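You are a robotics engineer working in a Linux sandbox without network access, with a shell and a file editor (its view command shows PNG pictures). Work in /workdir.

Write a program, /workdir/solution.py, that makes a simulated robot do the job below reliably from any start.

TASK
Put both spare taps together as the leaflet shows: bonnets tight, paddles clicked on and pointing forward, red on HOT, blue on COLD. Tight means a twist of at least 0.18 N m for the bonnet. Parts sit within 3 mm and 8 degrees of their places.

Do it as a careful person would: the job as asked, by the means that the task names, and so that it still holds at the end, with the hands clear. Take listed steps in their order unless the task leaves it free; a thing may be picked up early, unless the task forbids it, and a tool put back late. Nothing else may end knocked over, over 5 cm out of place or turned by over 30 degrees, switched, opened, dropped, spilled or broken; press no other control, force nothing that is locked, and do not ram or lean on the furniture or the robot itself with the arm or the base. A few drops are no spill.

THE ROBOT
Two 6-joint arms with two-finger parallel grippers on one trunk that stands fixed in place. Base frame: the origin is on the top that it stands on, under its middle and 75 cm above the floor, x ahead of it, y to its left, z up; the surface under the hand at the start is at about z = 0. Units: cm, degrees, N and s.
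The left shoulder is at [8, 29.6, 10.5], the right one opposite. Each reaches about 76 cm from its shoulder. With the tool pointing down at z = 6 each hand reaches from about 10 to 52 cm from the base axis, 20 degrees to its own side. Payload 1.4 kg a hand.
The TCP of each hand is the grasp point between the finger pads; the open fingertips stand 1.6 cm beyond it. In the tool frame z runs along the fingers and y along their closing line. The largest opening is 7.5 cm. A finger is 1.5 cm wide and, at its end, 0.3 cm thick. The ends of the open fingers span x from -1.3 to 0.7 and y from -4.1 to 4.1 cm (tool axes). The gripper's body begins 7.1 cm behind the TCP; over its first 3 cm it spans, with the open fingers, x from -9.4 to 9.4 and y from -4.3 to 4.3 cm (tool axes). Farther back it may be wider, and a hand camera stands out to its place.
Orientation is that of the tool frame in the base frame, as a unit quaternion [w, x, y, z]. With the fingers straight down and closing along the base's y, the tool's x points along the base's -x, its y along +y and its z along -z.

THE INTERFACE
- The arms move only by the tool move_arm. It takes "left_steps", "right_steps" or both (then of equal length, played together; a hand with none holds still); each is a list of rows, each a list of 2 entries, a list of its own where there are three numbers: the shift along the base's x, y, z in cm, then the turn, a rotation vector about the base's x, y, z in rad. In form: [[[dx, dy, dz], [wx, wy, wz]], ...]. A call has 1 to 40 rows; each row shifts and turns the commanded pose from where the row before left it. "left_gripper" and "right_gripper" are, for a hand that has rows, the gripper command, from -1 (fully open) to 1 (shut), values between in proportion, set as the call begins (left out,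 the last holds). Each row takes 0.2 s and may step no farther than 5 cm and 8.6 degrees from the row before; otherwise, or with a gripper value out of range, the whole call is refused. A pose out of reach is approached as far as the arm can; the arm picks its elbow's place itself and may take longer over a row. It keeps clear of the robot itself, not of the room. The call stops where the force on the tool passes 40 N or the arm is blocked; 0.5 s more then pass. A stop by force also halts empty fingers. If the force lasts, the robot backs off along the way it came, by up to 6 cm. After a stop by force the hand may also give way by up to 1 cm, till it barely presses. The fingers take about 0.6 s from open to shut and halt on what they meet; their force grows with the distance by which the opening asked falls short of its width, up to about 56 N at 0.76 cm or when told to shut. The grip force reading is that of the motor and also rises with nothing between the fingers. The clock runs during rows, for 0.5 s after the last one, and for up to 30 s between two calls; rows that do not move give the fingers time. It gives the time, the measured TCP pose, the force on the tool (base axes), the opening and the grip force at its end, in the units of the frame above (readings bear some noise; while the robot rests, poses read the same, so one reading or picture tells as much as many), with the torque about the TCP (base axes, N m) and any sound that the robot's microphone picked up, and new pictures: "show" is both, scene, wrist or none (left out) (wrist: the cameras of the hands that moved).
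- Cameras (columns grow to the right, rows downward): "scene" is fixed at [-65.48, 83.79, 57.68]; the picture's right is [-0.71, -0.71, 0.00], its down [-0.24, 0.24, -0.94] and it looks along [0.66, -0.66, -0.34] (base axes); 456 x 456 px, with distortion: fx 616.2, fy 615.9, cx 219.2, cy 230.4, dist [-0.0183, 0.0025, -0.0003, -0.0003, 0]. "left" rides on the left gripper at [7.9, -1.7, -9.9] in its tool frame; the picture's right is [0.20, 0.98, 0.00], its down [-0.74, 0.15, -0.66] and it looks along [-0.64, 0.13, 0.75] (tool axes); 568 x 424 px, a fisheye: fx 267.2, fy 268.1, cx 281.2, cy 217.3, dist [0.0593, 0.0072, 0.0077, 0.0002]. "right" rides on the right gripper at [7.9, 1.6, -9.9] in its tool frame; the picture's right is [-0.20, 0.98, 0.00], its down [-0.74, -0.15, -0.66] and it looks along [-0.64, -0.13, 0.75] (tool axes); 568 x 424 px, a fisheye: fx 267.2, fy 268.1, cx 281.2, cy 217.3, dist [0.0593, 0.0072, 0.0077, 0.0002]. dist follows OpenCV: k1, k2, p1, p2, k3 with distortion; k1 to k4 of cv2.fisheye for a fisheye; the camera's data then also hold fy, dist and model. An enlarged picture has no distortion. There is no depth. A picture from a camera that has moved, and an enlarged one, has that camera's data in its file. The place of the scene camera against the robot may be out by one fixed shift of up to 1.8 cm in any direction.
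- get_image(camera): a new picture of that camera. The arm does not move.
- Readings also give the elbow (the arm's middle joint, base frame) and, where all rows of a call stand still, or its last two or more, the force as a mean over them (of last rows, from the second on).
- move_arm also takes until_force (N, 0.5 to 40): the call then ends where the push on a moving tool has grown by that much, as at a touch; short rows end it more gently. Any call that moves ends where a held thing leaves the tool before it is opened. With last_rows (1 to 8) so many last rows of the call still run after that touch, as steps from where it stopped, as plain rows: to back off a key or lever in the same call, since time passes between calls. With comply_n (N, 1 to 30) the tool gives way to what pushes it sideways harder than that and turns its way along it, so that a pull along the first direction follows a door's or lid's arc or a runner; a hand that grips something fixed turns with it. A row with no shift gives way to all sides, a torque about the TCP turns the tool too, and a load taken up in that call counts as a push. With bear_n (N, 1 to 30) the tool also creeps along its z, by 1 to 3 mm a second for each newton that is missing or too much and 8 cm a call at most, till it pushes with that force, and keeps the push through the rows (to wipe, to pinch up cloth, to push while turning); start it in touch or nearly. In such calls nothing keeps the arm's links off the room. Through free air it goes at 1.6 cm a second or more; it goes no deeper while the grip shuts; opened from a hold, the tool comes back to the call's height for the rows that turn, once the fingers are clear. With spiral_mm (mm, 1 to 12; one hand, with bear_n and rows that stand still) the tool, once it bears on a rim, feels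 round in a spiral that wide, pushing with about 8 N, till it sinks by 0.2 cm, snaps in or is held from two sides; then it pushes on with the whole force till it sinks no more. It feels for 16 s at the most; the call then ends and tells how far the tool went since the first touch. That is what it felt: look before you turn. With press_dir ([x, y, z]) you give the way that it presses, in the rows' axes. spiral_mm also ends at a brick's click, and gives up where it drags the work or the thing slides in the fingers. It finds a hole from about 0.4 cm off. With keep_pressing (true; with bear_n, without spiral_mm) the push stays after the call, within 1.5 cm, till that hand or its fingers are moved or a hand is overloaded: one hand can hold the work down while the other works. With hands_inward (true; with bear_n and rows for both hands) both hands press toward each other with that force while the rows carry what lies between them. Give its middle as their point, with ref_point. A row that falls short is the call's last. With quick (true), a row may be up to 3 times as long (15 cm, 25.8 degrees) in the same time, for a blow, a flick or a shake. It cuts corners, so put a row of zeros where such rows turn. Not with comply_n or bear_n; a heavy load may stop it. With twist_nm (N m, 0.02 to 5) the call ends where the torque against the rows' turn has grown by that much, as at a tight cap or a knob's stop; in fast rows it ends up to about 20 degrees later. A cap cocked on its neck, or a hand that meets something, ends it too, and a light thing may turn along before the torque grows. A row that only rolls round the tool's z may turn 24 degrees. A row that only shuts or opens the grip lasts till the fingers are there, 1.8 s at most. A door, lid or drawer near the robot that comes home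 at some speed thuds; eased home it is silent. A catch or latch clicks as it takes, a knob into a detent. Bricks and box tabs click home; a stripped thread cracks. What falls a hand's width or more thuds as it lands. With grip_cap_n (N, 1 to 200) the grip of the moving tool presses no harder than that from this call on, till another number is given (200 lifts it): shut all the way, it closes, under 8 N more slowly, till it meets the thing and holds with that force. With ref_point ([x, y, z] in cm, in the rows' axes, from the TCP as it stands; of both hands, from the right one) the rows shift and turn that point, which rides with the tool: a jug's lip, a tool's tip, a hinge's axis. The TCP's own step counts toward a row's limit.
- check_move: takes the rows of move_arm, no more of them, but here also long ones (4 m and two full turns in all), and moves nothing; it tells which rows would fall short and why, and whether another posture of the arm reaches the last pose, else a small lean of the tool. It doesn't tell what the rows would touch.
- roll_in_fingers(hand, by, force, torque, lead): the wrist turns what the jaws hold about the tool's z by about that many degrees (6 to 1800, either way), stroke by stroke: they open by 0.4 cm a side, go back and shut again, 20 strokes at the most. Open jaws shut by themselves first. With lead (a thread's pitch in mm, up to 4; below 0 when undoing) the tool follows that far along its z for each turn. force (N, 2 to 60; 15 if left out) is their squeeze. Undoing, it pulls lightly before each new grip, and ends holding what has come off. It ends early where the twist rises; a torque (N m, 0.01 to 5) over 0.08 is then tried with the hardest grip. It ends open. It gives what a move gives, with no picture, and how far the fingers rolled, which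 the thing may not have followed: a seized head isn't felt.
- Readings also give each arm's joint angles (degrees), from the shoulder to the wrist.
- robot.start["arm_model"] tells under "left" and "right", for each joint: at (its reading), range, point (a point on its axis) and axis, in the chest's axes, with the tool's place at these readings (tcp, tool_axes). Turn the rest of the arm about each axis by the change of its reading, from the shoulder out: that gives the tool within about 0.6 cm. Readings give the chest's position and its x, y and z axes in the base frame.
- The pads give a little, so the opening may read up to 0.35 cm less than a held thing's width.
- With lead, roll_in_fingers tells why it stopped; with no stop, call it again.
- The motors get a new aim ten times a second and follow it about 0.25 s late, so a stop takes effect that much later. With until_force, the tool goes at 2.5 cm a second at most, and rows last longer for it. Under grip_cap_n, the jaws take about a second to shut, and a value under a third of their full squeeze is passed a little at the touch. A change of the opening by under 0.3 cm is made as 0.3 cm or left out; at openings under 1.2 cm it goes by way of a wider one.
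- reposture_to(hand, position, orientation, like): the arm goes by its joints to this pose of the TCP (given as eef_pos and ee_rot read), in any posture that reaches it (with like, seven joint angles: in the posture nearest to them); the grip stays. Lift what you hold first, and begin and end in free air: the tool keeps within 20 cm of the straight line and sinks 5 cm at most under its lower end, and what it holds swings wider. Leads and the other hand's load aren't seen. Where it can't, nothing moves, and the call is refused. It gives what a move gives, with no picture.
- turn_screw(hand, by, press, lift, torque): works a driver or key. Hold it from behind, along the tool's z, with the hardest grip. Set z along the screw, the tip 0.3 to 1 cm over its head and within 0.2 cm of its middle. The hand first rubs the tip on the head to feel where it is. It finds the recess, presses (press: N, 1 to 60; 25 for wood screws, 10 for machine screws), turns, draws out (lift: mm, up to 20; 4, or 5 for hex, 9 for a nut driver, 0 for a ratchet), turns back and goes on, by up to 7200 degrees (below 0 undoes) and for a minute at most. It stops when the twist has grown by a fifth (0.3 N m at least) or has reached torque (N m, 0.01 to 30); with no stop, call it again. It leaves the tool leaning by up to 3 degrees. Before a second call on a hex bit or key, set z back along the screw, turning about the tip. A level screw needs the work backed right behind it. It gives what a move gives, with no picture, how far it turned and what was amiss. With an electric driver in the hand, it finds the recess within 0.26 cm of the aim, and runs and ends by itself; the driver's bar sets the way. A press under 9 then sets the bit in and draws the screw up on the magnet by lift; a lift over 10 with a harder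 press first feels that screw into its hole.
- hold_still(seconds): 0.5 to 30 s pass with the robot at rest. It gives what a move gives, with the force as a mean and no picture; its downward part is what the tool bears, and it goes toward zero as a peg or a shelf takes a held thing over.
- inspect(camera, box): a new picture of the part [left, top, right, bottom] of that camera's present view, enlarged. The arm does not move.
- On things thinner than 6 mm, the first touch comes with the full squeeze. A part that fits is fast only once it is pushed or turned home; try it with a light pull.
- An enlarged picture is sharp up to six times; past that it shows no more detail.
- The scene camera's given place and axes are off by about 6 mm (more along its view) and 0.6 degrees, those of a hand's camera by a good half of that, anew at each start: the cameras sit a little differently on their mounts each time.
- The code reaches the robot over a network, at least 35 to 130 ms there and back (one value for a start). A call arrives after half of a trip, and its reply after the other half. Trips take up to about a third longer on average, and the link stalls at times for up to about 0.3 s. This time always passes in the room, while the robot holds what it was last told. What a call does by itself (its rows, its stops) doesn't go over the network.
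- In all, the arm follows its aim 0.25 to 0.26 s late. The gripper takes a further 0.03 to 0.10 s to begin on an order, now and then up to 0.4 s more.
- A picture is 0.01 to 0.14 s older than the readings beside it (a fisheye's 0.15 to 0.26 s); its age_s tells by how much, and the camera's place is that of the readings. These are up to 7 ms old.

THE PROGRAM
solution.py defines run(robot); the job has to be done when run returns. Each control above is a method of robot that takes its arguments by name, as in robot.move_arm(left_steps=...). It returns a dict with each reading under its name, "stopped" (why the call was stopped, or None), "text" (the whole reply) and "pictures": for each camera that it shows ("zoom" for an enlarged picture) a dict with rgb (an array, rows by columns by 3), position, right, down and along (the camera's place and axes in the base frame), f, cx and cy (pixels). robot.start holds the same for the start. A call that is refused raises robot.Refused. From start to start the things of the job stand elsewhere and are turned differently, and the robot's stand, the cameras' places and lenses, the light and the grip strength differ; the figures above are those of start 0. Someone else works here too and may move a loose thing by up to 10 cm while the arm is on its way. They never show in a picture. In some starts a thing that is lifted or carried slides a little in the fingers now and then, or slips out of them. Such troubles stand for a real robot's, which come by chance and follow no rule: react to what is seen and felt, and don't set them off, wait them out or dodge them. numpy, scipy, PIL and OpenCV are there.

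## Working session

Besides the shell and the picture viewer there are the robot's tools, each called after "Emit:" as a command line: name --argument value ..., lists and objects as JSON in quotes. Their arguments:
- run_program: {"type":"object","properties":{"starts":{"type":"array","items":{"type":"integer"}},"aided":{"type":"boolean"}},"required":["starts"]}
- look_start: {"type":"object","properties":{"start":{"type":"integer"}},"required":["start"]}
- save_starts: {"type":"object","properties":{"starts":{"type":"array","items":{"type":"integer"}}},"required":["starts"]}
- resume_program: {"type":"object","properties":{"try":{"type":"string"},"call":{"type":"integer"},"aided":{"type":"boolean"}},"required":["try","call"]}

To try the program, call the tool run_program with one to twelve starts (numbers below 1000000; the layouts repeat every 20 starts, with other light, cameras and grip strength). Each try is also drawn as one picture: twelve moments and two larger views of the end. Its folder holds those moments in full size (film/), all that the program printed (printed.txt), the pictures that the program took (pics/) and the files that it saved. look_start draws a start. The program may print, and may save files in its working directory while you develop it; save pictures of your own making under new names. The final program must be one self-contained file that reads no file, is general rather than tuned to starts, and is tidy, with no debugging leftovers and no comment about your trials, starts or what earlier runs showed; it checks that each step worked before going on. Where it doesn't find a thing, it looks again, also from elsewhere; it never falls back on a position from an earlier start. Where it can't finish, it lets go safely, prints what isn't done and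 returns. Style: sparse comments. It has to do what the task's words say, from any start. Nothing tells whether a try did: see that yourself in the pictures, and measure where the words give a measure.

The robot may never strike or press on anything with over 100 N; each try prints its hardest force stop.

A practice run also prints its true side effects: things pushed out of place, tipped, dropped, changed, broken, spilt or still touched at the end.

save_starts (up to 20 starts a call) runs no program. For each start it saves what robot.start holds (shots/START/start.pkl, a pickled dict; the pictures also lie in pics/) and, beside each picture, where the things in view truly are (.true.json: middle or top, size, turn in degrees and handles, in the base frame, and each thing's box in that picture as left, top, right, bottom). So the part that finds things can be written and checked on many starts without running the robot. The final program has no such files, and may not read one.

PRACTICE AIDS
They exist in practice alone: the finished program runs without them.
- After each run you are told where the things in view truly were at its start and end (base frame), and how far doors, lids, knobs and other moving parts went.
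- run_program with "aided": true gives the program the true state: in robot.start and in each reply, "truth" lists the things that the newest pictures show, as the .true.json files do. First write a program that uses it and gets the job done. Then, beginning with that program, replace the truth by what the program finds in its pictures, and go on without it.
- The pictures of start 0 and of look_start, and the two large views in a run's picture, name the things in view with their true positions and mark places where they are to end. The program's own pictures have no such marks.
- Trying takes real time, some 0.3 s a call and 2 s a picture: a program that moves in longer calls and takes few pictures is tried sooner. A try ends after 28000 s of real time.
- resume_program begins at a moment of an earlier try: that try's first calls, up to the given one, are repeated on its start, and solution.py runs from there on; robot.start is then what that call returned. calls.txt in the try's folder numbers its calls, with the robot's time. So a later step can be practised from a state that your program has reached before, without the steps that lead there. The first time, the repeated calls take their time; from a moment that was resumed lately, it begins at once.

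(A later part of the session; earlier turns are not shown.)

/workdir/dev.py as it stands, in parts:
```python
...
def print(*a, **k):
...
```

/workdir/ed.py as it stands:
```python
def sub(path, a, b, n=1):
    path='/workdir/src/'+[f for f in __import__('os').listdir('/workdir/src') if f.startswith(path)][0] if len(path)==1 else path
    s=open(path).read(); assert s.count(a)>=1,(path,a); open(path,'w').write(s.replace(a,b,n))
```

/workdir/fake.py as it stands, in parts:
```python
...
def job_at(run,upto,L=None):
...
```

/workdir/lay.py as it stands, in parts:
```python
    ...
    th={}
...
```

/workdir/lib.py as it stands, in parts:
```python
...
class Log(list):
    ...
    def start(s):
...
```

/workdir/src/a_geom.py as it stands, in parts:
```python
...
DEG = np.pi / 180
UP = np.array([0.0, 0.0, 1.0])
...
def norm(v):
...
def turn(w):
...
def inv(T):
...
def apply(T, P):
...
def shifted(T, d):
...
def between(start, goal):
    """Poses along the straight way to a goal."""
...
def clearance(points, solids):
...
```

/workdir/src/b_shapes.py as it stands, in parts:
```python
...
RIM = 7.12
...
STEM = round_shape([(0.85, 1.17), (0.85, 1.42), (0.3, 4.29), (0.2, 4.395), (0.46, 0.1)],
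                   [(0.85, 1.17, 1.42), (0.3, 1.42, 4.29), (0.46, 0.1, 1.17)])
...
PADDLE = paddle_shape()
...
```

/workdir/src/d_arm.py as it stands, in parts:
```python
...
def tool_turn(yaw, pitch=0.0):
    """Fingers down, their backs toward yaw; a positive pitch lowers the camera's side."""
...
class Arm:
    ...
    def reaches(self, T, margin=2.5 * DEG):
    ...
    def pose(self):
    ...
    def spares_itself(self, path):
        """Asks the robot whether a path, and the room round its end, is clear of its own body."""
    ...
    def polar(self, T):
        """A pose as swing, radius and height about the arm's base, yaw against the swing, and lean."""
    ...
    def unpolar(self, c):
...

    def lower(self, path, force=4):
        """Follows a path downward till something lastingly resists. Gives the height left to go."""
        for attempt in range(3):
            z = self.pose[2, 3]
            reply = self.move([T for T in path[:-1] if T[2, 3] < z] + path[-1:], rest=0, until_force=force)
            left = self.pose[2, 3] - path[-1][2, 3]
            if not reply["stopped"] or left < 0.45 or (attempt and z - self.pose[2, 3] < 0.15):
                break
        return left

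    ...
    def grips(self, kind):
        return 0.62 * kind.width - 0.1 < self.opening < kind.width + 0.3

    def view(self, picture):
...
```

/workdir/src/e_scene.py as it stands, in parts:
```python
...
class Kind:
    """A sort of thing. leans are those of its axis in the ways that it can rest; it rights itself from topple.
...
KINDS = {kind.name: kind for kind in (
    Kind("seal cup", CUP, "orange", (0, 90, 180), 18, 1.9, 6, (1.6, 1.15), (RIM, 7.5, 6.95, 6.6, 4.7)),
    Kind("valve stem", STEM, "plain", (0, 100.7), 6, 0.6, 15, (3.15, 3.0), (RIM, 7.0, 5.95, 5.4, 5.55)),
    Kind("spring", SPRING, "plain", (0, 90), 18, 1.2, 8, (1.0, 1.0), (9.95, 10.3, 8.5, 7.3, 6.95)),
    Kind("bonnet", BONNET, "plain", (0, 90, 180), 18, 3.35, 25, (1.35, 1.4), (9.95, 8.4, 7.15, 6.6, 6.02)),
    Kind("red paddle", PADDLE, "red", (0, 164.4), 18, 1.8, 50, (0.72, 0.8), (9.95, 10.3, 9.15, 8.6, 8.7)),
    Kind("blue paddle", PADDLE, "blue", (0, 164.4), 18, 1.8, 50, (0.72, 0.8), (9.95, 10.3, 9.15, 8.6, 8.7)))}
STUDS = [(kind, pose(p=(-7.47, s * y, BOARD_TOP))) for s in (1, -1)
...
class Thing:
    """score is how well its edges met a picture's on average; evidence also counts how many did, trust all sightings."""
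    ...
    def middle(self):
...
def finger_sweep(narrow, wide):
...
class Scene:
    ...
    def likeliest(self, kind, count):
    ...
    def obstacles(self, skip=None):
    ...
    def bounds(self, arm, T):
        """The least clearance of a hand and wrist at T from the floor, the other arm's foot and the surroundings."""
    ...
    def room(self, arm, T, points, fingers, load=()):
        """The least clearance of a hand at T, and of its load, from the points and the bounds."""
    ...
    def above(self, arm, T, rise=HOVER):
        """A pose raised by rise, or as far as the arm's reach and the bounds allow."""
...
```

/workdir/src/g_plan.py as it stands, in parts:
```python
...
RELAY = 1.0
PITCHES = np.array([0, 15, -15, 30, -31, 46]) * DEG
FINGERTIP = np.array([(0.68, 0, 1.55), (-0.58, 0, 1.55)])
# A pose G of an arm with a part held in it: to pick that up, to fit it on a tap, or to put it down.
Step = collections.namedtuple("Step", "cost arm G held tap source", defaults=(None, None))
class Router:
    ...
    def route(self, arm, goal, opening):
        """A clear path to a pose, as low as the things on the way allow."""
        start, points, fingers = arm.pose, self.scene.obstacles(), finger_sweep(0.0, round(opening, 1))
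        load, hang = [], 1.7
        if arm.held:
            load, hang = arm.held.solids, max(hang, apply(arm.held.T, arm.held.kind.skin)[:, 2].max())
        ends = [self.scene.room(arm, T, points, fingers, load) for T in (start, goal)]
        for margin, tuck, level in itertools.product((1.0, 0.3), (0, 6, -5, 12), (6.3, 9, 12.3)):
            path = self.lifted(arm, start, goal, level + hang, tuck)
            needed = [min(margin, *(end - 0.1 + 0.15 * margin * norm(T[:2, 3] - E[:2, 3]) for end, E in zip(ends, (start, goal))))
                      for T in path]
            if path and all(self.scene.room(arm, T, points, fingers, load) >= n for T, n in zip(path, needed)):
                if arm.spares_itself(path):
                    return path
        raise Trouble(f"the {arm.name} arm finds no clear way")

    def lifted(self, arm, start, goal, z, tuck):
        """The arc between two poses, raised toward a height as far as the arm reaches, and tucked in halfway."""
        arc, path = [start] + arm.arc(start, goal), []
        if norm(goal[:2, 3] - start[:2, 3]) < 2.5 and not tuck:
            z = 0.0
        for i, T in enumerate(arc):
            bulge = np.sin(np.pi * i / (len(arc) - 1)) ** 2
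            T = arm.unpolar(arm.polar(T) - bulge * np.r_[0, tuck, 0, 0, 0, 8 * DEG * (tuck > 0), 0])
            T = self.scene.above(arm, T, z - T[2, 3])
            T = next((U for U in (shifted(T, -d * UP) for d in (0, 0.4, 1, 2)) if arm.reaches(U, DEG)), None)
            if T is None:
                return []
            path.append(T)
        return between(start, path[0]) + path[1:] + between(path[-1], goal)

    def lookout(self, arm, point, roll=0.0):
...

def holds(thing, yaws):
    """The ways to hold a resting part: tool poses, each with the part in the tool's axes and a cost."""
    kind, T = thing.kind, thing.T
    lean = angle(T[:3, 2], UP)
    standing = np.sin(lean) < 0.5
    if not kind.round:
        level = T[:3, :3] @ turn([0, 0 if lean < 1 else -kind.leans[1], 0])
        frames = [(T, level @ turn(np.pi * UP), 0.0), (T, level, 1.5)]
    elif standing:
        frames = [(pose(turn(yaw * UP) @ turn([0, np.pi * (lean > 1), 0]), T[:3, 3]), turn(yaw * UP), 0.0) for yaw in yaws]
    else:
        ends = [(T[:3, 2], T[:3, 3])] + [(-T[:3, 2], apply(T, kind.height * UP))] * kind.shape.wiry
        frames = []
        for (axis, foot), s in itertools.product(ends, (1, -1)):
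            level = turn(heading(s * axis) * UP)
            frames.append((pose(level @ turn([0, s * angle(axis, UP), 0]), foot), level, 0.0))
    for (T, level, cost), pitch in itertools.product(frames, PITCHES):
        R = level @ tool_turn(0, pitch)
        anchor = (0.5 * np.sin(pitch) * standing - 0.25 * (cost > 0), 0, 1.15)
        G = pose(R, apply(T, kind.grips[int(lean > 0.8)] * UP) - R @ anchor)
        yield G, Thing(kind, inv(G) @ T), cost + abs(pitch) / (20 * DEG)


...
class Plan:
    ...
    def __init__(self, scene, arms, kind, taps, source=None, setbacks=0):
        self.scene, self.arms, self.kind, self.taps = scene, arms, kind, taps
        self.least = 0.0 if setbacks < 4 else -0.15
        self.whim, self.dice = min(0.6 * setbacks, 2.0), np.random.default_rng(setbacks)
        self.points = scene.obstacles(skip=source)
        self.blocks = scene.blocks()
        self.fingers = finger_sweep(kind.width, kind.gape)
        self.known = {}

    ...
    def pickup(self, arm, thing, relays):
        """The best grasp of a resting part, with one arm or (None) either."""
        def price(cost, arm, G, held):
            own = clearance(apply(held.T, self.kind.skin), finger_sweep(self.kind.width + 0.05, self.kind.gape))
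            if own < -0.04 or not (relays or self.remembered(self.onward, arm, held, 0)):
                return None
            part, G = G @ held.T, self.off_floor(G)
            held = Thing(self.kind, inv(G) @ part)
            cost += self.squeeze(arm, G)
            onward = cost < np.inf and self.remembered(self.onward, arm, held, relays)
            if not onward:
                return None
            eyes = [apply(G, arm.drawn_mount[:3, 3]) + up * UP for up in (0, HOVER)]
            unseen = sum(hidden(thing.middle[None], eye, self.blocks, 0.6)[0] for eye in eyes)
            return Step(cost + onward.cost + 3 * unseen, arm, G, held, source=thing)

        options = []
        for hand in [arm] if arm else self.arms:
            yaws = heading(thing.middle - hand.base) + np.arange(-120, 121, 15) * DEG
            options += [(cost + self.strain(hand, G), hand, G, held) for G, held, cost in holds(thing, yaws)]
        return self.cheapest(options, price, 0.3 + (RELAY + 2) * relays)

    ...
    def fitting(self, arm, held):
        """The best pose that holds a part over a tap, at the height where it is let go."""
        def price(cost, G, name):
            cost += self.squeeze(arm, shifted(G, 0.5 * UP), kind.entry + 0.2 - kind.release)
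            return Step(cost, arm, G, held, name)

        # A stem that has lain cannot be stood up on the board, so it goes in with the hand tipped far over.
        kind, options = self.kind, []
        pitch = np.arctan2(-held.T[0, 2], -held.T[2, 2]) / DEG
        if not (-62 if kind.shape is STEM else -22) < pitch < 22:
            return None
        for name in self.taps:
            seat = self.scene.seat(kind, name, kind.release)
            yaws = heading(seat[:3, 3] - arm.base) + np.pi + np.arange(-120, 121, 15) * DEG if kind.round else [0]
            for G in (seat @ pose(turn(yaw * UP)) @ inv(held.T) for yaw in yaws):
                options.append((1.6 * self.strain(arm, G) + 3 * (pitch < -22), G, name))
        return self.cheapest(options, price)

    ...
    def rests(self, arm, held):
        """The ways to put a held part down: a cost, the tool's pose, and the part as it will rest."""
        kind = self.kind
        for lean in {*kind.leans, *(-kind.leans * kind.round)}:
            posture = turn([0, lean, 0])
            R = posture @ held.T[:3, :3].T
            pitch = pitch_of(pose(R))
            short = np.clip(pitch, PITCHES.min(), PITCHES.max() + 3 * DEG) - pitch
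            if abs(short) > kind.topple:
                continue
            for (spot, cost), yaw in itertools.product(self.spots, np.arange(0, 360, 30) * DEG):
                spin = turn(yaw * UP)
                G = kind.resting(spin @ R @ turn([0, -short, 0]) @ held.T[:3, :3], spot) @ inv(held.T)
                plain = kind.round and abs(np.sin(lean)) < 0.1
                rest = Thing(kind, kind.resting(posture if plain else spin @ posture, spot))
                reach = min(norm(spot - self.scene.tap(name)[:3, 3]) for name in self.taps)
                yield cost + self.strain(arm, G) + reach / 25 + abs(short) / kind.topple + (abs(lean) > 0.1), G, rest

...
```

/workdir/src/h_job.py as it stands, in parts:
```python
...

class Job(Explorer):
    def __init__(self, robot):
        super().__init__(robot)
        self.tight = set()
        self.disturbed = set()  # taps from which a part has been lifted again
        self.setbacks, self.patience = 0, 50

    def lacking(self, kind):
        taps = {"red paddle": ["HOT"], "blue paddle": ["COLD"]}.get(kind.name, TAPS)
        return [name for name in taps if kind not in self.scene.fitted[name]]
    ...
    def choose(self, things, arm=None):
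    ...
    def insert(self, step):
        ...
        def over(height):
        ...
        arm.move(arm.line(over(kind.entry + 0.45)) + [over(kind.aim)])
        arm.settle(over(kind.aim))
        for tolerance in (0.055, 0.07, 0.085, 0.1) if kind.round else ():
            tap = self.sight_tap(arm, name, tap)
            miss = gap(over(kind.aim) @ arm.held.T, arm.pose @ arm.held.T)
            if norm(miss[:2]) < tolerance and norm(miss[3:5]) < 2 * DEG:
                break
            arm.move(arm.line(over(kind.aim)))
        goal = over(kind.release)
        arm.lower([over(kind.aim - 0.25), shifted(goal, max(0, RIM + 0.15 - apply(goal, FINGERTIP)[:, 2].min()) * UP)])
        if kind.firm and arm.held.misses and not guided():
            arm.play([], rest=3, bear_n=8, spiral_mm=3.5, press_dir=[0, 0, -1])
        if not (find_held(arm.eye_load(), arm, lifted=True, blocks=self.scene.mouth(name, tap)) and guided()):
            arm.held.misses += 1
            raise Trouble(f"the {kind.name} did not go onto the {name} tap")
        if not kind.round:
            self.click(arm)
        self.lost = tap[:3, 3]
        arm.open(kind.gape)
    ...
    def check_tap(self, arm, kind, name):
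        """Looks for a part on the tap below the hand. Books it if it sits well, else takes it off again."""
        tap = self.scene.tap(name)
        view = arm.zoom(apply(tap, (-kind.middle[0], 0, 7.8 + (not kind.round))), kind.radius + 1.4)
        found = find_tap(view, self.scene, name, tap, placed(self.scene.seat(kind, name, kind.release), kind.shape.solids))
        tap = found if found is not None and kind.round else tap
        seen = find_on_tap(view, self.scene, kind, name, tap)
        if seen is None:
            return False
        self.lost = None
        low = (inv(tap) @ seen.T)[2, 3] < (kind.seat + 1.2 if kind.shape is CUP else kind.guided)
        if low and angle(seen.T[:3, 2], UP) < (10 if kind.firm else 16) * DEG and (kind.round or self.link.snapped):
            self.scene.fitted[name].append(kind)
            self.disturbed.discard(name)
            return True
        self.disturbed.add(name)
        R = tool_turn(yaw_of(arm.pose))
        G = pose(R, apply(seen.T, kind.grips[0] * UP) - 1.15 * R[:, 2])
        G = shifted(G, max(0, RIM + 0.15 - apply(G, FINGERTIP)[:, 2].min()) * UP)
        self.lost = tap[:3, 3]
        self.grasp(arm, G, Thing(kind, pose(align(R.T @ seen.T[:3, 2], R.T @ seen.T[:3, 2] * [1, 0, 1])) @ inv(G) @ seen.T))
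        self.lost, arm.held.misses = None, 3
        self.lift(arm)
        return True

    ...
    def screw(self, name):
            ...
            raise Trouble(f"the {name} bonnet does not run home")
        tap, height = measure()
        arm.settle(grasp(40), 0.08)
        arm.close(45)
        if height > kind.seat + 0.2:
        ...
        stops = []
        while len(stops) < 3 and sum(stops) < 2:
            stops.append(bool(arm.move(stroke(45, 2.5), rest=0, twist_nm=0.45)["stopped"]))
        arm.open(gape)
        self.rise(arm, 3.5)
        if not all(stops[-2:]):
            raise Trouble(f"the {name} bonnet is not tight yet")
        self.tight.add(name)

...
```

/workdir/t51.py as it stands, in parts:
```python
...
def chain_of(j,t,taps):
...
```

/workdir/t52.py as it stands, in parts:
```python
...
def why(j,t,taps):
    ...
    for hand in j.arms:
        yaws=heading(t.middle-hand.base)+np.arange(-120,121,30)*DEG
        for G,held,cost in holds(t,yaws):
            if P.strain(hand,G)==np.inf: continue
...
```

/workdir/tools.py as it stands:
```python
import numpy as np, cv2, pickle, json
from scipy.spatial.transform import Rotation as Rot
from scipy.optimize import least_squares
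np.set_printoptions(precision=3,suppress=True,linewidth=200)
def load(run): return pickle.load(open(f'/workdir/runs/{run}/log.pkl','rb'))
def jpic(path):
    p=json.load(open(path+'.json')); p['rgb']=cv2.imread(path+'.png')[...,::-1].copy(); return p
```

```bash
cd /workdir && cat > t54.py <<'E'
from fake import *
import sys
run,idx,kn=sys.argv[1].split(','); j=job_at(run,int(idx)); K=next(k for n,k in KINDS.items() if kn in n)
s=j.choose(j.scene.likeliest(K,1)); arm=s.arm; sc=j.scene; goal=sc.above(arm,s.G)
print(arm.polar(arm.pose),arm.polar(goal),sc.bounds(arm,s.G),sc.bounds(arm,goal))
pts=sc.obstacles(); f=finger_sweep(0.,round(arm.opening,1))
for tuck in (0,6):
    path=j.router.lifted(arm,arm.pose,goal,8,tuck)
    print(tuck,[ (round(sc.bounds(arm,T),2),round(sc.room(arm,T,pts,f),2)) for T in path])
    print(arm.spares_itself(path))
E
timeout 200 python3 t54.py 023_start225,255,spring | sed 's/np.float64//g'; grep -n "fell short" -B12 -A12 runs/023_start229/trace.txt | cut -c1-200;  grep -n "not tight" -B22 -A16 runs/023_start236/trace.txt | cut -c1-200
```

```text
[ 0.38 20.97 14.56  0.    0.    0.    0.  ] [-0.14 29.33  7.13 -1.04 -0.    0.26 -0.  ] 0.7067248760581428 2.5533673760581426
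0 [((1.72), (1.72)), ((1.6), (1.6)), ((1.24), (1.24)), ((0.69), (0.69)), ((-0.02), (-0.02)), ((-0.84), (-0.84)), ((-1.74), (-1.74)), ((-2.65), (-2.65)), ((-3.33), (-3.33)), ((-3.73), (-3.73)), ((-4.55), (-4.55)), ((-3.75), (-3.75)), ((-4.31), (-4.31)), ((-4.59), (-4.59)), ((-4.93), (-4.93)), ((-2.95), (-2.95)), ((-1.15), (-1.15)), ((0.23), (0.23)), ((1.43), (1.43)), ((2.33), 2.0), ((2.88), 2.0), ((2.91), 2.0), ((2.55), 2.0)]
True
6 [((1.72), (1.72)), ((1.77), (1.77)), ((1.92), (1.92)), ((2.17), 2.0), ((2.49), 2.0), ((2.85), 2.0), ((3.19), 2.0), ((3.42), 2.0), ((3.49), 2.0), ((3.34), 2.0), ((2.94), 2.0), ((2.32), 2.0), ((1.17), (1.17)), ((0.84), (0.84)), ((0.68), (0.68)), ((-0.65), (-0.65)), ((-1.87), (-1.87)), ((-0.34), (-0.34)), ((1.23), (1.23)), ((2.24), 2.0), ((2.86), 2.0), ((2.91), 2.0), ((2.55), 2.0)]
True
315-[418 c418 723s]  insert right cost 1.6 G [28.17 -3.02 10.52] yaw 1 pitch 1 HOT
316-[420 c420 729s]   board 420 right True 0.97 169 moved mm/deg [-0.36 -0.49 -0.08] [ 0.28 -0.39 -0.08]
317-[421 c421 729s]   held 421 True 0.87 open 1.67 mid [ 1.92 -0.01  1.01] moved [ 0.31  0.04 -0.5 ] [0.29 0.45 0.15]
318-[421 c421 729s]   tap 421 HOT moved [0.34 0.18 0.59] part [ -0.79 -32.14 106.42] lean [-0.55  0.5 ]
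319-[424 c424 734s]   stop/heard: stopped in row 2 (right hand): the force on the tool changed by as muc None
320-[425 c425 735s]   lower left 0.03 z 10.58 F [0.6, 1.5, -0.3]
321-[426 c426 735s]   held 426 True 0.86 open 1.67 mid [ 1.99 -0.    0.9 ] moved [ 0.71  0.08 -1.07] [ 0.12  1.05 -0.17]
322-[427 c427 737s]   stop/heard: stopped in row 6 (right hand): the force on the tool changed by as muc snap
323-[430 c430 739s]   tap 430 HOT moved [ 0.06 -0.09  0.34] part None lean None
324-[430 c430 739s]   on_tap 430 (array([ 0.05, -0.03,  8.61]), 0.9, 'lean', 1, 'yaw', 0.1)
325-[430 c430 739s] ==== insist fit ['blue paddle']
326-[431 c431 739s]  choose left cost 7.9 G [15.09 13.52  2.07] yaw -89 pitch -0  blue paddle [15.14 15.57  0.88] lean 5 yaw 91 sc 0.79
327:[434 c434 754s] PRINT the left arm fell short; trying again
328-[434 c434 754s]  recover
329-[436 c436 756s]  choose left cost 8.8 G [15.09 13.52  2.07] yaw -89 pitch -0  blue paddle [15.14 15.57  0.88] lean 5 yaw 91 sc 0.79
330-[439 c439 764s]   board 439 left True 0.80 114 moved mm/deg [1.75 0.12 2.05] [0.2  0.75 0.01]
331-[440 c440 764s]   sight 440 blue paddle 0.79
332-[440 c440 764s]   relocate 440 blue paddle [15.1  15.52  0.91] lean 7 yaw 92 sc 0.79 [-0.39 -0.58  0.26]
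333-[441 c441 764s]   relocate 441 blue paddle [15.1  15.5   0.95] lean 6 yaw 92 sc 0.80 [ 0.01 -0.16  0.31]
334-[442 c442 764s]  choose left cost 9.1 G [15.05 13.43  2.07] yaw -89 pitch -2  blue paddle [15.1  15.5   0.95] lean 6 yaw 92 sc 0.79
335-[444 c444 769s]   relocate 444 blue paddle [15.1  15.46  0.85] lean 7 yaw 92 sc 0.83 [ 0.02 -0.48 -0.97]
336-[445 c445 771s]   lower left 0.03 z 1.96 F [0.1, -0.4, 0.8]
337-[447 c447 775s]   close 1.67 49.40 F [0.4, -0.2, 1.1]
338-[448 c448 775s]   held 448 True 0.85 open 1.67 mid [2.09 0.04 1.11] moved [ 0.75  0.54 -1.41] [ 0.8  -1.3   1.03]
339-[449 c449 777s]  put_down left cost 5.7 G [20.67  4.93  2.39] yaw 1 pitch -1 
356-[439 c439 659s]   on_tap 439 (array([ 0.01, -0.02,  6.83]), 0.7, 'lean', 0, 'yaw', -0.0)
357-[439 c439 659s] ==== insist screw ['COLD']
358-[441 c441 668s]   board 441 right True 0.83 171 moved mm/deg [-0.37  1.13  0.41] [-0.2   0.14 -0.08]
359-[442 c442 668s]   bonnet 442 COLD moved [ 0.02 -0.19  0.42] height 6.74
360-[443 c443 671s]   lower left 0.07 z 9.46 F [0.9, 1.2, 0.0]
361-[444 c444 671s]   bonnet 444 COLD moved [ 0.81 -0.47 -1.44] height 6.82
362-[445 c445 675s]   close 3.33 21.40 F [-1.4, -1.6, 0.3]
363-[449 c449 692s]   bonnet 449 COLD moved [-0.85  0.79  1.79] height 6.58
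364-[452 c452 697s]   close 3.26 20.60 F [-1.0, -1.7, -0.3]
365-[456 c456 714s]   bonnet 456 COLD moved [ 0.59 -0.74 -0.62] height 6.50
366-[459 c459 720s]   close 3.33 21.50 F [0.4, 0.3, 3.1]
367-[463 c463 737s]   bonnet 463 COLD moved [-0.37  0.66 -0.16] height 6.34
368-[465 c465 742s]   close 3.33 21.10 F [0.7, 1.3, -0.2]
369-[469 c469 759s]   bonnet 469 COLD moved [ 0.2  -0.13  0.63] height 6.18
370-[471 c471 763s]   close 3.26 22.50 F [-0.2, -0.1, -0.3]
371-[475 c475 780s]   bonnet 475 COLD moved [-0.49  0.25 -0.81] height 6.10
372-[477 c477 785s]   close 3.33 21.70 F [0.1, 0.8, 2.2]
373-[478 c478 790s]   stop/heard: stopped in row 18 (right hand): the torque grew by the amount asked; t None
374-[481 c481 795s]   bonnet 481 COLD moved [-1.07  1.3   0.39] height 6.02
375-[484 c484 800s]   close 3.30 41.90 F [-1.4, -2.2, 0.5]
376-[485 c485 801s]   stop/heard: stopped in row 3 (right hand): the torque grew by the amount asked; th None
377-[487 c487 812s]   stop/heard: stopped in row 14 (right hand): the torque grew by the amount asked; t None
378:[489 c489 815s] PRINT the COLD bonnet is not tight yet; trying again
379-[489 c489 815s]  recover
380-[491 c491 822s]   board 491 right True 0.83 167 moved mm/deg [0.07 0.49 0.26] [-0.21  0.15 -0.06]
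381-[492 c492 822s]   bonnet 492 COLD moved [-0.47 -0.19  0.37] height 5.94
382-[493 c493 825s]   lower left 0.15 z 8.73 F [0.8, -0.1, 0.5]
383-[494 c494 825s]   bonnet 494 COLD moved [ 1.06 -0.21 -0.7 ] height 6.02
384-[497 c497 831s]   close 3.33 20.80 F [0.3, 0.1, 0.8]
385-[498 c498 832s]   stop/heard: stopped in row 2 (right hand): the torque grew by the amount asked; th None
386-[501 c501 837s]   bonnet 501 COLD moved [-0.46  0.01  0.53] height 6.02
387-[503 c503 841s]   close 3.26 44.50 F [1.4, 2.5, 1.4]
388-[504 c504 844s]   stop/heard: stopped in row 6 (right hand): the torque grew by the amount asked; th None
389-[505 c505 845s]   stop/heard: stopped in row 3 (right hand): the torque grew by the amount asked; th None
390-[507 c507 848s] ==== insist fit ['red paddle']
391-[507 c507 848s]  choose right cost 4.5 G [ 27.39 -17.61   2.34] yaw 72 pitch 16  red paddle [ 26.82 -19.37   1.26] lean 1 yaw -108 sc 0.82
392-[509 c509 852s]   board 509 right True 0.91 147 moved mm/deg [-1.78  0.72 -0.78] [ 0.24 -0.1  -0.29]
393-[510 c510 852s]   sight 510 red paddle 0.85
394-[510 c510 852s]   relocate 510 red paddle [ 26.77 -19.28   1.24] lean 0 yaw -108 sc 0.89 [-0.46  0.92 -0.16]
```

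```bash
cd /workdir && python3 - <<'E'
from lib import *
L=Log('023_start229')
for i in range(431,438):
    n,k,r=L[i]; print(i,n,{a:(len(b) if a.endswith('steps') else b) for a,b in k.items()}); print(r.get('text','')[:900] if i in(433,434,435) else '')
E
```

```text
431 check_move {'left_steps': 4}

432 move_arm {'right_steps': 24}

433 check_move {'left_steps': 27}
every row is in reach
434 move_arm {'left_steps': 27, 'left_gripper': 0.22666666666666657}
time_s: 754.3
left_eef_pos: [17.44, 21.47, 9.38]
left_ee_rot: [0.088, 0.433, 0.897, -0.023]
left_contact_force: [-0.4, 0.4, 0.9]
left_wrist_torque: [0.01, 0.01, 0.04]
left_opening: 2.93
left_finger_force: 0.1
left_joint angles: [40.2, -29.8, 0.0, 132.7, 66.6, 89.9, -11.4]
left_elbow: [-2.49, 37.2, 33.4]
left hand out of reach, approached as far as the arm can: row 16 (row 16: the arm would meet the robot's body; short by 1.4 cm and 6.0 degrees)
right_eef_pos: [25.08, -38.09, 14.89]
right_ee_rot: [0.011, 0.163, 0.987, -0.002]
right_contact_force: [0.5, -1.2, 0.7]
right_wrist_torque: [-0.01, 0.02, -0.01]
right_opening: 2.89
right_finger_force: 0.0
right_joint angles: [-22.2, -5.6, 0.0, 104.2, 80.0, 89.9, -3.4]
right_elbow: [5.49, -29.79, 36.79]
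left joints allow a turn about the tool's z of: [110.0, 0.0]
chest position: [-0.0, 0.02, 10.5]
chest axes: [[1.0, 0.0, 0.0], [0.0, 1.0, 0.0], [0.0
435 move_arm {'left_steps': 4}
time_s: 755.8
left_eef_pos: [17.43, 21.41, 14.02]
left_ee_rot: [0.09, 0.435, 0.896, -0.024]
left_contact_force: [-0.8, -0.3, -1.4]
left_wrist_torque: [-0.03, -0.01, 0.0]
left_opening: 2.93
left_finger_force: 0.0
left_joint angles: [40.3, -28.8, 0.0, 121.6, 76.5, 89.9, -11.5]
left_elbow: [-2.2, 36.91, 33.61]
right_eef_pos: [25.08, -38.09, 14.89]
right_ee_rot: [0.011, 0.163, 0.987, -0.002]
right_contact_force: [0.3, -0.1, 0.1]
right_wrist_torque: [0.0, -0.03, -0.01]
right_opening: 2.89
right_finger_force: 0.1
right_joint angles: [-22.2, -5.6, 0.0, 104.3, 80.0, 89.9, -3.4]
right_elbow: [5.49, -29.79, 36.79]
left joints allow a turn about the tool's z of: [120.0, -150.0]
chest position: [-0.0, 0.02, 10.5]
chest axes: [[1.0, 0.0, 0.0], [0.0, 1.0, 0.0], [0.0, 0.0, 1.0]]
436 check_move {'left_steps': 4}

437 check_move {'left_steps': 13}
```

```bash
cd /workdir && grep -n "did not go" -B14 -A3 runs/023_start228/trace.txt | cut -c1-170;  grep -n "did not go" -B14 -A3 runs/023_start225/trace.txt | cut -c1-170; grep -n "not where" -B12 -A12 runs/023_start225/trace.txt | cut -c1-170
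```

```text
136-[159 c159 199s]   lower left 0.06 z 3.29 F [0.0, 0.5, 0.8]
137-[160 c160 202s]   close 1.46 6.50 F [-0.4, -1.9, 0.3]
138-[161 c161 202s]   held 161 True 0.70 open 1.46 mid [ 0.11 -0.01  1.61] moved [-0.92 -0.14 -1.17] [ 1.1  -0.62 -0.22]
139-[162 c162 204s]  insert right cost 0.6 G [28.25 -3.11  9.26] yaw 50 pitch -1 HOT
140-[164 c164 207s]   board 164 right True 0.88 161 moved mm/deg [ 0.02  0.41 -0.41] [ 0.25 -0.07  0.03]
141-[165 c165 207s]   held 165 True 0.70 open 1.46 mid [ 0.1  -0.02  1.63] moved [-0.09 -0.04  0.2 ] [ 0.01 -0.01  0.08]
142-[165 c165 207s]   tap 165 HOT moved [ 0.25  0.25 -0.08] part [ 2.91 -1.09 94.28] lean [-0.66 -0.22]
143-[169 c169 210s]   held 169 True 0.71 open 1.46 mid [ 0.1  -0.02  1.62] moved [-0.    0.01 -0.06] [ 0.08 -0.03  0.07]
144-[169 c169 210s]   tap 169 HOT moved [-0.48  0.58  0.07] part [ 0.75  0.07 74.93] lean [-0.16 -0.03]
145-[171 c171 212s]   held 171 True 0.69 open 1.46 mid [ 0.1  -0.02  1.62] moved [ 0.01  0.01 -0.02] [ 0.01 -0.03  0.07]
146-[171 c171 212s]   tap 171 HOT moved [-0.01 -0.11 -0.2 ] part [ 0.35  0.55 75.2 ] lean [ 0.01 -0.2 ]
147-[172 c172 213s]   stop/heard: stopped in row 2 (right hand): the force on the tool changed by as muc None
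148-[172 c172 213s]   lower left 0.39 z 9.64 F [-1.1, -1.0, -0.5]
149-[173 c173 213s]   held 173 True 0.69 open 1.46 mid [ 0.1  -0.02  1.63] moved [-0.07 -0.08  0.1 ] [0.02 0.53 0.22]
150:[173 c173 213s] PRINT the seal cup did not go onto the HOT tap; trying again
151-[173 c173 213s]  recover
152-[175 c175 216s]  insert right cost 0.8 G [28.21 -3.11  9.29] yaw 66 pitch -0 HOT
153-[177 c177 218s]   board 177 right True 0.91 166 moved mm/deg [-0.03 -0.44  0.07] [0.19 0.07 0.22]
154-[178 c178 218s]   held 178 True 0.66 open 1.46 mid [ 0.1  -0.02  1.63] moved [ 0.03  0.02 -0.01] [-0.11  0.12  0.13]
155-[178 c178 218s]   tap 178 HOT moved [ 0.15  0.29 -0.17] part [-0.17 -1.06 88.96] lean [0.5  0.22]
156-[181 c181 221s]   held 181 True 0.66 open 1.46 mid [ 0.1  -0.03  1.64] moved [-0.01 -0.04  0.08] [-0.01  0.02  0.08]
157-[181 c181 221s]   tap 181 HOT moved [ 0.85  0.13 -0.32] part [-0.63 -0.46 74.7 ] lean [ 0.06 -0.05]
158-[183 c183 222s]   held 183 True 0.65 open 1.46 mid [ 0.1  -0.03  1.65] moved [-0.01 -0.02  0.06] [-0.02 -0.02  0.08]
159-[183 c183 222s]   tap 183 HOT moved [ 0.24 -0.49 -0.78] part [ 0.7   1.11 76.24] lean [-0.22 -0.25]
160-[185 c185 223s]   held 185 True 0.66 open 1.46 mid [ 0.1  -0.02  1.65] moved [-0.03  0.03 -0.  ] [0.08 0.   0.  ]
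161-[185 c185 223s]   tap 185 HOT moved [-0.67  0.41 -0.55] part [-0.45 -0.96 73.59] lean [0.12 0.2 ]
162-[187 c187 225s]   held 187 True 0.65 open 1.46 mid [ 0.1  -0.02  1.63] moved [ 0.04 -0.   -0.11] [ 0.05 -0.05  0.08]
163-[187 c187 225s]   tap 187 HOT moved [ 0.24 -0.34 -0.47] part [ 0.94  0.54 75.07] lean [-0.23 -0.01]
164-[189 c189 227s]   stop/heard: stopped in row 2 (right hand): the force on the tool changed by as muc None
165-[189 c189 227s]   lower left 0.44 z 9.68 F [0.3, 0.2, 0.2]
166-[190 c190 227s]   held 190 True 0.62 open 1.46 mid [ 0.09 -0.03  1.65] moved [-0.14 -0.03  0.19] [ 0.01  0.77 -0.16]
167:[190 c190 227s] PRINT the seal cup did not go onto the HOT tap; trying again
168-[190 c190 227s]  recover
169-[192 c192 230s]  insert right cost 0.9 G [28.21 -3.17  9.31] yaw 36 pitch 1 HOT
170-[194 c194 232s]   board 194 right True 0.87 173 moved mm/deg [ 0.67  0.59 -0.48] [ 0.22 -0.02 -0.09]
--
193-[220 c220 258s]   held 220 True 0.55 open 0.53 mid [ 0.01 -0.    1.88] moved [ 0.1  -0.02 -0.1 ] [ 0.06 -0.2   0.  ]
194-[220 c220 258s]   tap 220 COLD moved [ 0.29  0.46 -0.15] part [ 1.49 -1.11 93.2 ] lean [-1.03  0.19]
195-[223 c223 262s]   held 223 True 0.83 open 0.53 mid [ 0.   -0.    1.88] moved [-0.01  0.01 -0.05] [0.02 0.15 0.  ]
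196-[223 c223 262s]   tap 223 COLD moved [ 0.44  0.09 -0.12] part [-1.24  0.09 69.86] lean [0.44 0.32]
197-[225 c225 263s]   held 225 True 0.81 open 0.53 mid [ 0.01 -0.    1.88] moved [ 0.01 -0.01  0.02] [ 0.02 -0.02 -0.  ]
198-[225 c225 263s]   tap 225 COLD moved [ 0.1  -0.42 -0.  ] part [-0.39  0.75 68.68] lean [0.13 0.1 ]
199-[227 c227 265s]   held 227 True 0.80 open 0.53 mid [ 0.01 -0.    1.89] moved [ 0.01 -0.01  0.05] [0.05 0.01 0.  ]
200-[227 c227 265s]   tap 227 COLD moved [ 0.45 -0.42  0.18] part [ 0.41  0.96 69.54] lean [-0.01 -0.24]
201-[229 c229 266s]   held 229 True 0.78 open 0.53 mid [ 0.   -0.    1.89] moved [-0.02  0.01 -0.01] [-0.03  0.01  0.  ]
202-[229 c229 266s]   tap 229 COLD moved [-0.33 -0.14  0.01] part [ 0.88  0.58 69.71] lean [ 0.12 -0.22]
203-[231 c231 268s]   stop/heard: stopped in row 2 (right hand): the force on the tool changed by as muc None
204-[232 c232 269s]   stop/heard: stopped in row 1 (right hand): the force on the tool changed by as muc None
205-[232 c232 269s]   lower left 1.09 z 10.63 F [0.5, 0.2, 1.5]
206-[233 c233 269s]   held 233 True 0.80 open 0.53 mid [ 0.01 -0.01  1.88] moved [ 0.02 -0.02 -0.07] [ 0.11 -0.04  0.  ]
207:[233 c233 269s] PRINT the valve stem did not go onto the COLD tap; trying again
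208-[233 c233 269s]  recover
209-[235 c235 272s]  insert right cost 0.9 G [ 28.18 -13.2    9.53] yaw 7 pitch -0 COLD
210-[237 c237 275s]   board 237 right True 0.91 162 moved mm/deg [ 0.22 -0.04 -0.41] [-0.01 -0.09 -0.04]
132-[164 c164 214s]   held 164 True 0.75 open 0.51 mid [ 0.04 -0.02  1.99] moved [ 0.01 -0.02 -0.02] [ 0.05 -0.   -0.  ]
133-[164 c164 214s]   tap 164 HOT moved [ 0.66  0.17 -0.11] part [ 2.12  3.39 88.  ] lean [-0.25 -0.42]
134-[168 c168 218s]   held 168 True 0.83 open 0.51 mid [ 0.04 -0.02  2.  ] moved [-0.03 -0.01  0.11] [ 0.01  0.04 -0.  ]
135-[168 c168 218s]   tap 168 HOT moved [ 0.99  0.78 -0.34] part [-0.26 -0.79 70.36] lean [-0.08  0.12]
136-[170 c170 220s]   held 170 True 0.84 open 0.51 mid [ 0.03 -0.02  2.01] moved [-0.05  0.02  0.08] [-0.01  0.02  0.  ]
137-[170 c170 220s]   tap 170 HOT moved [-0.08 -0.08 -0.35] part [-0.14 -0.82 70.28] lean [-0.07  0.1 ]
138-[172 c172 221s]   held 172 True 0.84 open 0.51 mid [ 0.03 -0.02  2.01] moved [0. 0. 0.] [ 0.01 -0.    0.  ]
139-[172 c172 221s]   tap 172 HOT moved [-0.03  0.04 -0.35] part [ 0.26 -0.98 70.37] lean [0.12 0.26]
140-[174 c174 222s]   held 174 True 0.83 open 0.51 mid [ 0.03 -0.01  2.  ] moved [ 0.02  0.02 -0.06] [ 0.   -0.01  0.  ]
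141-[174 c174 222s]   tap 174 HOT moved [-0.38 -0.14 -0.19] part [ 0.16 -0.47 69.84] lean [ 0.09 -0.09]
142-[175 c175 224s]   stop/heard: stopped in row 2 (left hand): the force on the tool changed by as much None
143-[176 c176 225s]   stop/heard: stopped in row 1 (left hand): the force on the tool changed by as much None
144-[176 c176 225s]   lower left 1.17 z 10.80 F [-0.4, 0.8, 1.8]
145-[177 c177 225s]   held 177 True 0.85 open 0.51 mid [ 0.05 -0.02  1.98] moved [ 0.12 -0.01 -0.25] [ 0.01 -0.04 -0.  ]
146:[177 c177 225s] PRINT the valve stem did not go onto the HOT tap; trying again
147-[177 c177 225s]  recover
148-[179 c179 228s]  insert left cost 0.3 G [28.2   6.79  9.63] yaw -32 pitch 1 HOT
149-[181 c181 230s]   board 181 left True 0.95 211 moved mm/deg [ 0.53 -1.19 -0.05] [0.06 0.15 0.13]
390-[492 c492 839s]   lower left 0.06 z 1.90 F [-0.3, -0.2, 0.0]
391-[493 c493 841s]   close 1.68 50.60 F [-0.5, -0.4, 0.3]
392-[494 c494 841s]   held 494 True 0.71 open 1.68 mid [-2.38 -0.04  0.99] moved [-0.84 -0.41 -0.33] [-0.18 -0.1   0.8 ]
393-[495 c495 843s]  put_down left cost 4.8 G [18.34 -8.8   2.32] yaw -89 pitch -0 
394-[499 c499 856s]   board 499 left True 0.88 147 moved mm/deg [-0.13  1.52  2.57] [ 0.18  0.3  -0.16]
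395-[500 c500 856s]   sight 500 
396-[501 c501 856s]   held 501 True 0.76 open 1.68 mid [-2.38 -0.04  0.98] moved [ 0.03  0.03 -0.09] [-0.04 -0.08 -0.17]
397-[502 c502 859s]   lower left 0.28 z 2.45 F [0.3, -0.2, 0.4]
398-[504 c504 862s]  choose right cost 1.8 G [18.33 -9.13  2.37] yaw 90 pitch -0  blue paddle [ 18.33 -11.18   1.33] lean 0 yaw -90 sc 1.00
399-[507 c507 877s]   board 507 right True 0.86 101 moved mm/deg [ 1.86 -0.86  0.77] [-0.1   0.17  0.03]
400-[508 c508 877s]   sight 508 blue paddle 0.90
401-[509 c509 877s]   relocate 509 None None
402:[509 c509 877s] PRINT the blue paddle is not where it was; trying again
403-[509 c509 877s]  recover
404-[510 c510 880s]  search blue paddle
405-[510 c510 880s]  choose right cost 2.9 G [ 18.65 -12.06   2.41] yaw 90 pitch 0  blue paddle [ 18.65 -14.11   1.36] lean 0 yaw -90 sc 0.90
406-[512 c512 882s]   board 512 right True 0.94 73 moved mm/deg [0.02 0.27 0.56] [-0.22  0.11 -0.29]
407-[513 c513 882s]   sight 513 blue paddle 0.90
408-[513 c513 882s]   relocate 513 blue paddle [ 18.65 -14.04   1.33] lean 1 yaw -90 sc 0.91 [-0.04  0.67 -0.32]
409-[514 c514 882s]   relocate 514 blue paddle [ 18.65 -14.03   1.33] lean 1 yaw -90 sc 0.92 [ 0.04  0.11 -0.01]
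410-[514 c514 882s]  choose right cost 2.9 G [ 18.65 -11.99   2.39] yaw 90 pitch 0  blue paddle [ 18.65 -14.03   1.33] lean 1 yaw -90 sc 0.91
411-[516 c516 886s]   relocate 516 blue paddle [ 18.64 -14.01   1.31] lean 0 yaw -90 sc 0.91 [-0.11  0.19 -0.23]
412-[517 c517 888s]   lower left 0.14 z 2.49 F [0.0, 0.4, 0.2]
413-[518 c518 890s]   close 1.68 49.80 F [-0.2, -1.2, 1.8]
414-[519 c519 890s]   held 519 True 0.87 open 1.68 mid [ 2.   -0.02  1.1 ] moved [-0.98 -0.17 -0.09] [0.67 0.1  0.16]
```

```bash
cd /workdir && python3 - <<'E'
from lib import *
L=Log('023_start225')
for i in range(498,514):
    n,k,r=L[i]; print(i,n,r.get('time_s'),[(t['centre'],t['yaw']) for t in r.get('truth') or [] if t['name']=='blue paddle'],r.get('left_eef_pos'),r.get('left_opening'))
E
```

```text
498 move_arm 856.0 [([18.6, -10.9, 5.4], 1.0)] [18.98, -7.68, 7.09] 1.68
499 get_image None [([18.6, -10.9, 5.4], 1.0)] None None
500 inspect None [([18.6, -10.9, 5.4], 1.0)] None None
501 inspect None [([18.6, -10.9, 5.4], 1.0)] None None
502 move_arm 859.2 [([18.5, -10.9, 1.4], 0.0)] [18.92, -7.73, 3.03] 1.68
503 move_arm 860.8 [([18.5, -10.9, 1.3], 0.0)] [18.91, -7.76, 2.99] 2.89
504 move_arm 862.4 [([18.5, -10.9, 1.3], 0.0)] [18.96, -7.86, 7.14] 2.89
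505 move_arm 870.9 [([18.5, -10.9, 1.3], 0.0)] [25.47, 37.86, 15.12] 2.89
506 move_arm 876.9 [([18.8, -13.9, 1.3], 0.0)] [25.49, 37.87, 15.14] 2.89
507 get_image None [([18.8, -13.9, 1.3], 0.0)] None None
508 inspect None [([18.8, -13.9, 1.3], 0.0)] None None
509 inspect None [([18.8, -13.9, 1.3], 0.0)] None None
510 move_arm 880.0 [([18.8, -13.9, 1.3], 0.0)] [25.49, 37.87, 15.14] 2.89
511 move_arm 882.0 [([18.8, -13.9, 1.3], 0.0)] [25.5, 37.87, 15.14] 2.89
512 get_image None [([18.8, -13.9, 1.3], 0.0)] None None
513 inspect None [([18.8, -13.9, 1.3], 0.0)] None None
```

```bash
cd /workdir && rm -rf old/src_023 && cp -r src old/src_023 && python3 - <<'E'
from ed import sub
sub('g', '''        for margin, tuck, level in itertools.product((1.0, 0.3), (0, 6, -5, 12), (6.3, 9, 12.3)):
            path = self.lifted(arm, start, goal, level + hang, tuck)
''', '''        ways = self.ways(arm, start, goal)
        for margin, way, level in itertools.product((1.0, 0.3), ways, (6.3, 9, 12.3)):
            near = way is ways[0] and norm(goal[:2, 3] - start[:2, 3]) < 2.5
            path = self.lifted(arm, way, 0.0 if near else level + hang)
''')
sub('g', '''    def lifted(self, arm, start, goal, z, tuck):
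        """The arc between two poses, raised toward a height as far as the arm reaches, and tucked in halfway."""
        arc, path = [start] + arm.arc(start, goal), []
        if norm(goal[:2, 3] - start[:2, 3]) < 2.5 and not tuck:
            z = 0.0
        for i, T in enumerate(arc):
            bulge = np.sin(np.pi * i / (len(arc) - 1)) ** 2
            T = arm.unpolar(arm.polar(T) - bulge * np.r_[0, tuck, 0, 0, 0, 8 * DEG * (tuck > 0), 0])
            T = self.scene.above(arm, T, z - T[2, 3])
            T = next((U for U in (shifted(T, -d * UP) for d in (0, 0.4, 1, 2)) if arm.reaches(U, DEG)), None)
            if T is None:
                return []
            path.append(T)
        return between(start, path[0]) + path[1:] + between(path[-1], goal)
''', '''    def ways(self, arm, start, goal):
        """The arc between two poses, the same bowed in and out, and a way with the hand drawn in for the swing."""
        arc = [start] + arm.arc(start, goal)
        bulge = np.sin(np.linspace(0, np.pi, len(arc))) ** 2
        bowed = [[arm.unpolar(arm.polar(T) - b * np.r_[0, tuck, 0, 0, 0, lean * DEG, 0]) for T, b in zip(arc, bulge)]
                 for tuck, lean in ((6, 8), (-5, 0))]
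        stops = [start, *(arm.unpolar(np.r_[c[0], 19, c[2:4], 0, 0, 0]) for c in map(arm.polar, (start, goal))), goal]
        return [arc, *bowed, sum(map(arm.arc, stops, stops[1:]), [start])]

    def lifted(self, arm, way, z):
        """A way raised toward a height, as far as the arm reaches."""
        path = []
        for T in way:
            T = self.scene.above(arm, T, z - T[2, 3])
            T = next((U for U in (shifted(T, -d * UP) for d in (0, 0.4, 1, 2)) if arm.reaches(U, DEG)), None)
            if T is None:
                return []
            path.append(T)
        return between(way[0], path[0]) + path[1:] + between(path[-1], way[-1])
''')
sub('g', '''def holds(thing, yaws):
    """The ways to hold a resting part: tool poses, each with the part in the tool's axes and a cost."""
''', '''def holds(thing, yaws, skews):
    """The ways to hold a resting part: tool poses, each with the part in the tool's axes and a cost."""
''')
sub('g', '''    elif standing:
        frames = [(pose(turn(yaw * UP) @ turn([0, np.pi * (lean > 1), 0]), T[:3, 3]), turn(yaw * UP), 0.0) for yaw in yaws]
''', '''    elif standing:
        frames = [(pose(turn(yaw * UP) @ turn([0, np.pi * (lean > 1), 0]), T[:3, 3]), turn(yaw * UP), 0.0) for yaw in yaws]
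        skews = [0]
''')
sub('g', '''    for (T, level, cost), pitch in itertools.product(frames, PITCHES):
        R = level @ tool_turn(0, pitch)
        anchor = (0.5 * np.sin(pitch) * standing - 0.25 * (cost > 0), 0, 1.15)
        G = pose(R, apply(T, kind.grips[int(lean > 0.8)] * UP) - R @ anchor)
        yield G, Thing(kind, inv(G) @ T), cost + abs(pitch) / (20 * DEG)
''', '''    for (T, level, cost), pitch, skew in itertools.product(frames, PITCHES, skews):
        R = level @ tool_turn(skew, pitch)
        anchor = (0.5 * np.sin(pitch) * standing - 0.25 * (cost > 0), 0, 1.15)
        grip = kind.middle[2] if abs(skew) > 1 else kind.grips[int(lean > 0.8)]
        G = pose(R, apply(T, grip * UP) - R @ anchor)
        yield G, Thing(kind, inv(G) @ T), cost + abs(pitch) / (20 * DEG) + 2 * (skew != 0)


def askew(held):
    """Whether a part lies across the fingers, so that it can only be put down again."""
    return abs(held.T[1, 2 * held.kind.round]) > 0.2
''')
sub('g', '''PITCHES = np.array([0, 15, -15, 30, -31, 46]) * DEG
''', '''PITCHES = np.array([0, 15, -15, 30, -31, 46]) * DEG
SKEWS = np.array([0, 15, -15, 30, -30, 75, -75, 90]) * DEG
''')
sub('g', '''            own = clearance(apply(held.T, self.kind.skin), finger_sweep(self.kind.width + 0.05, self.kind.gape))
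''', '''            width = self.kind.gape - 0.6 if askew(held) else self.kind.width + 0.05
            own = clearance(apply(held.T, self.kind.skin), finger_sweep(width, self.kind.gape))
''')
sub('g', '''        options = []
        for hand in [arm] if arm else self.arms:
''', '''        options, skews = [], SKEWS if relays and thing is self.source else [0]
        for hand in [arm] if arm else self.arms:
''')
sub('g', 'holds(thing, yaws)]', 'holds(thing, yaws, skews)]')
sub('g', '''        self.scene, self.arms, self.kind, self.taps = scene, arms, kind, taps
''', '''        self.scene, self.arms, self.kind, self.taps, self.source = scene, arms, kind, taps, source
''')
sub('g', '''        if not (-62 if kind.shape is STEM else -22) < pitch < 22:
''', '''        if askew(held) or not (-62 if kind.shape is STEM else -22) < pitch < 22:
''')
sub('g', '''            if abs(short) > kind.topple:
''', '''            if abs(short) > kind.topple or abs(R[2, 1]) > 0.2:
''')
sub('d', '''        return 0.62 * kind.width - 0.1 < self.opening < kind.width + 0.3
''', '''        return 0.62 * kind.width - 0.1 < self.opening < kind.gape - 0.5
''')
sub('d', '''    def lower(self, path, force=4):
        """Follows a path downward till something lastingly resists. Gives the height left to go."""
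''', '''    def lower(self, path, force=4, enough=0.45):
        """Follows a path downward till something lastingly resists. Gives the height left to go."""
''')
sub('d', 'left < 0.45 or (attempt', 'left < enough or (attempt')
sub('h', '''        arm.lower([over(kind.aim - 0.25), shifted(goal, max(0, RIM + 0.15 - apply(goal, FINGERTIP)[:, 2].min()) * UP)])
''', '''        arm.lower([over(kind.aim - 0.25), off_rim(over(kind.release))], enough=0.25)
''')
sub('h', '''        goal = over(kind.release)
''', '')
sub('h', '''        G = pose(R, apply(seen.T, kind.grips[0] * UP) - 1.15 * R[:, 2])
        G = shifted(G, max(0, RIM + 0.15 - apply(G, FINGERTIP)[:, 2].min()) * UP)
''', '''        G = off_rim(pose(R, apply(seen.T, kind.grips[0] * UP) - 1.15 * R[:, 2]))
''')
sub('h', '''class Job(Explorer):
''', '''def off_rim(G):
    """A pose raised till the fingertips clear the taps' rims."""
    return shifted(G, max(0, RIM + 0.15 - apply(G, FINGERTIP)[:, 2].min()) * UP)


class Job(Explorer):
''')
sub('h', '''        while len(stops) < 3 and sum(stops) < 2:
''', '''        while len(stops) < 4 and stops[-2:] != [True, True]:
''')
sub('h', '''        if not all(stops[-2:]):
''', '''        if stops[-2:] != [True, True]:
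''')
sub('e', '''    Kind("red paddle", PADDLE, "red", (0, 164.4), 18,''', '''    Kind("red paddle", PADDLE, "red", (0, 164.4), 88,''')
sub('e', '''    Kind("blue paddle", PADDLE, "blue", (0, 164.4), 18,''', '''    Kind("blue paddle", PADDLE, "blue", (0, 164.4), 88,''')
E
sed -i 's/holds(t,yaws)/holds(t,yaws,SKEWS)/' t52.py
cat > t55.py <<'E'
from fake import *
from t51 import chain_of
import sys
for a in sys.argv[1:]:
    run,idx,kn=a.split(','); j=job_at(run,int(idx)); K=next(k for n,k in KINDS.items() if kn in n)
    for t in j.scene.likeliest(K,1):
        print(t.middle,chain_of(j,t,j.lacking(K)))
        s=j.choose([t]); print(s.held.T, len(j.router.route(s.arm,j.scene.above(s.arm,s.G),K.gape)))
E
timeout 500 python3 t55.py 023_start225,255,spring 023_start229,126,stem 023_start235,109,cup
```

```text
[34.98 26.16  1.2 ] 4.1 L(r29 ro-60 p-15)>L(r32 ro-75 p-15) HOT 0s
[[-0.97  0.    0.26 -0.39]
 [ 0.    1.    0.    0.  ]
 [-0.26 -0.   -0.97  2.12]
 [ 0.    0.    0.    1.  ]] 26
[34.38 19.98  2.72] 4.1 L(r30 ro-60 p-15)>L(r40 ro-90 p-15) HOT 0s
[[-0.97  0.    0.26 -0.94]
 [-0.    1.    0.    0.  ]
 [-0.26 -0.   -0.97  4.19]
 [ 0.    0.    0.    1.  ]] 29
[ 35.56 -29.07   1.46] 11.9 R(r30 ro-54 p-0)>R(r27 ro-22 p-0) 4.2 R(r27 ro67 p-31)>R(r23 ro2 p49) 0.0 R(r24 ro0 p-0)>R(r25 ro0 p-0) HOT 61s
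[[ 0.   -1.    0.    0.  ]
 [-0.   -0.    1.   -1.05]
 [-1.    0.   -0.    1.15]
 [ 0.    0.    0.    1.  ]] 23
```

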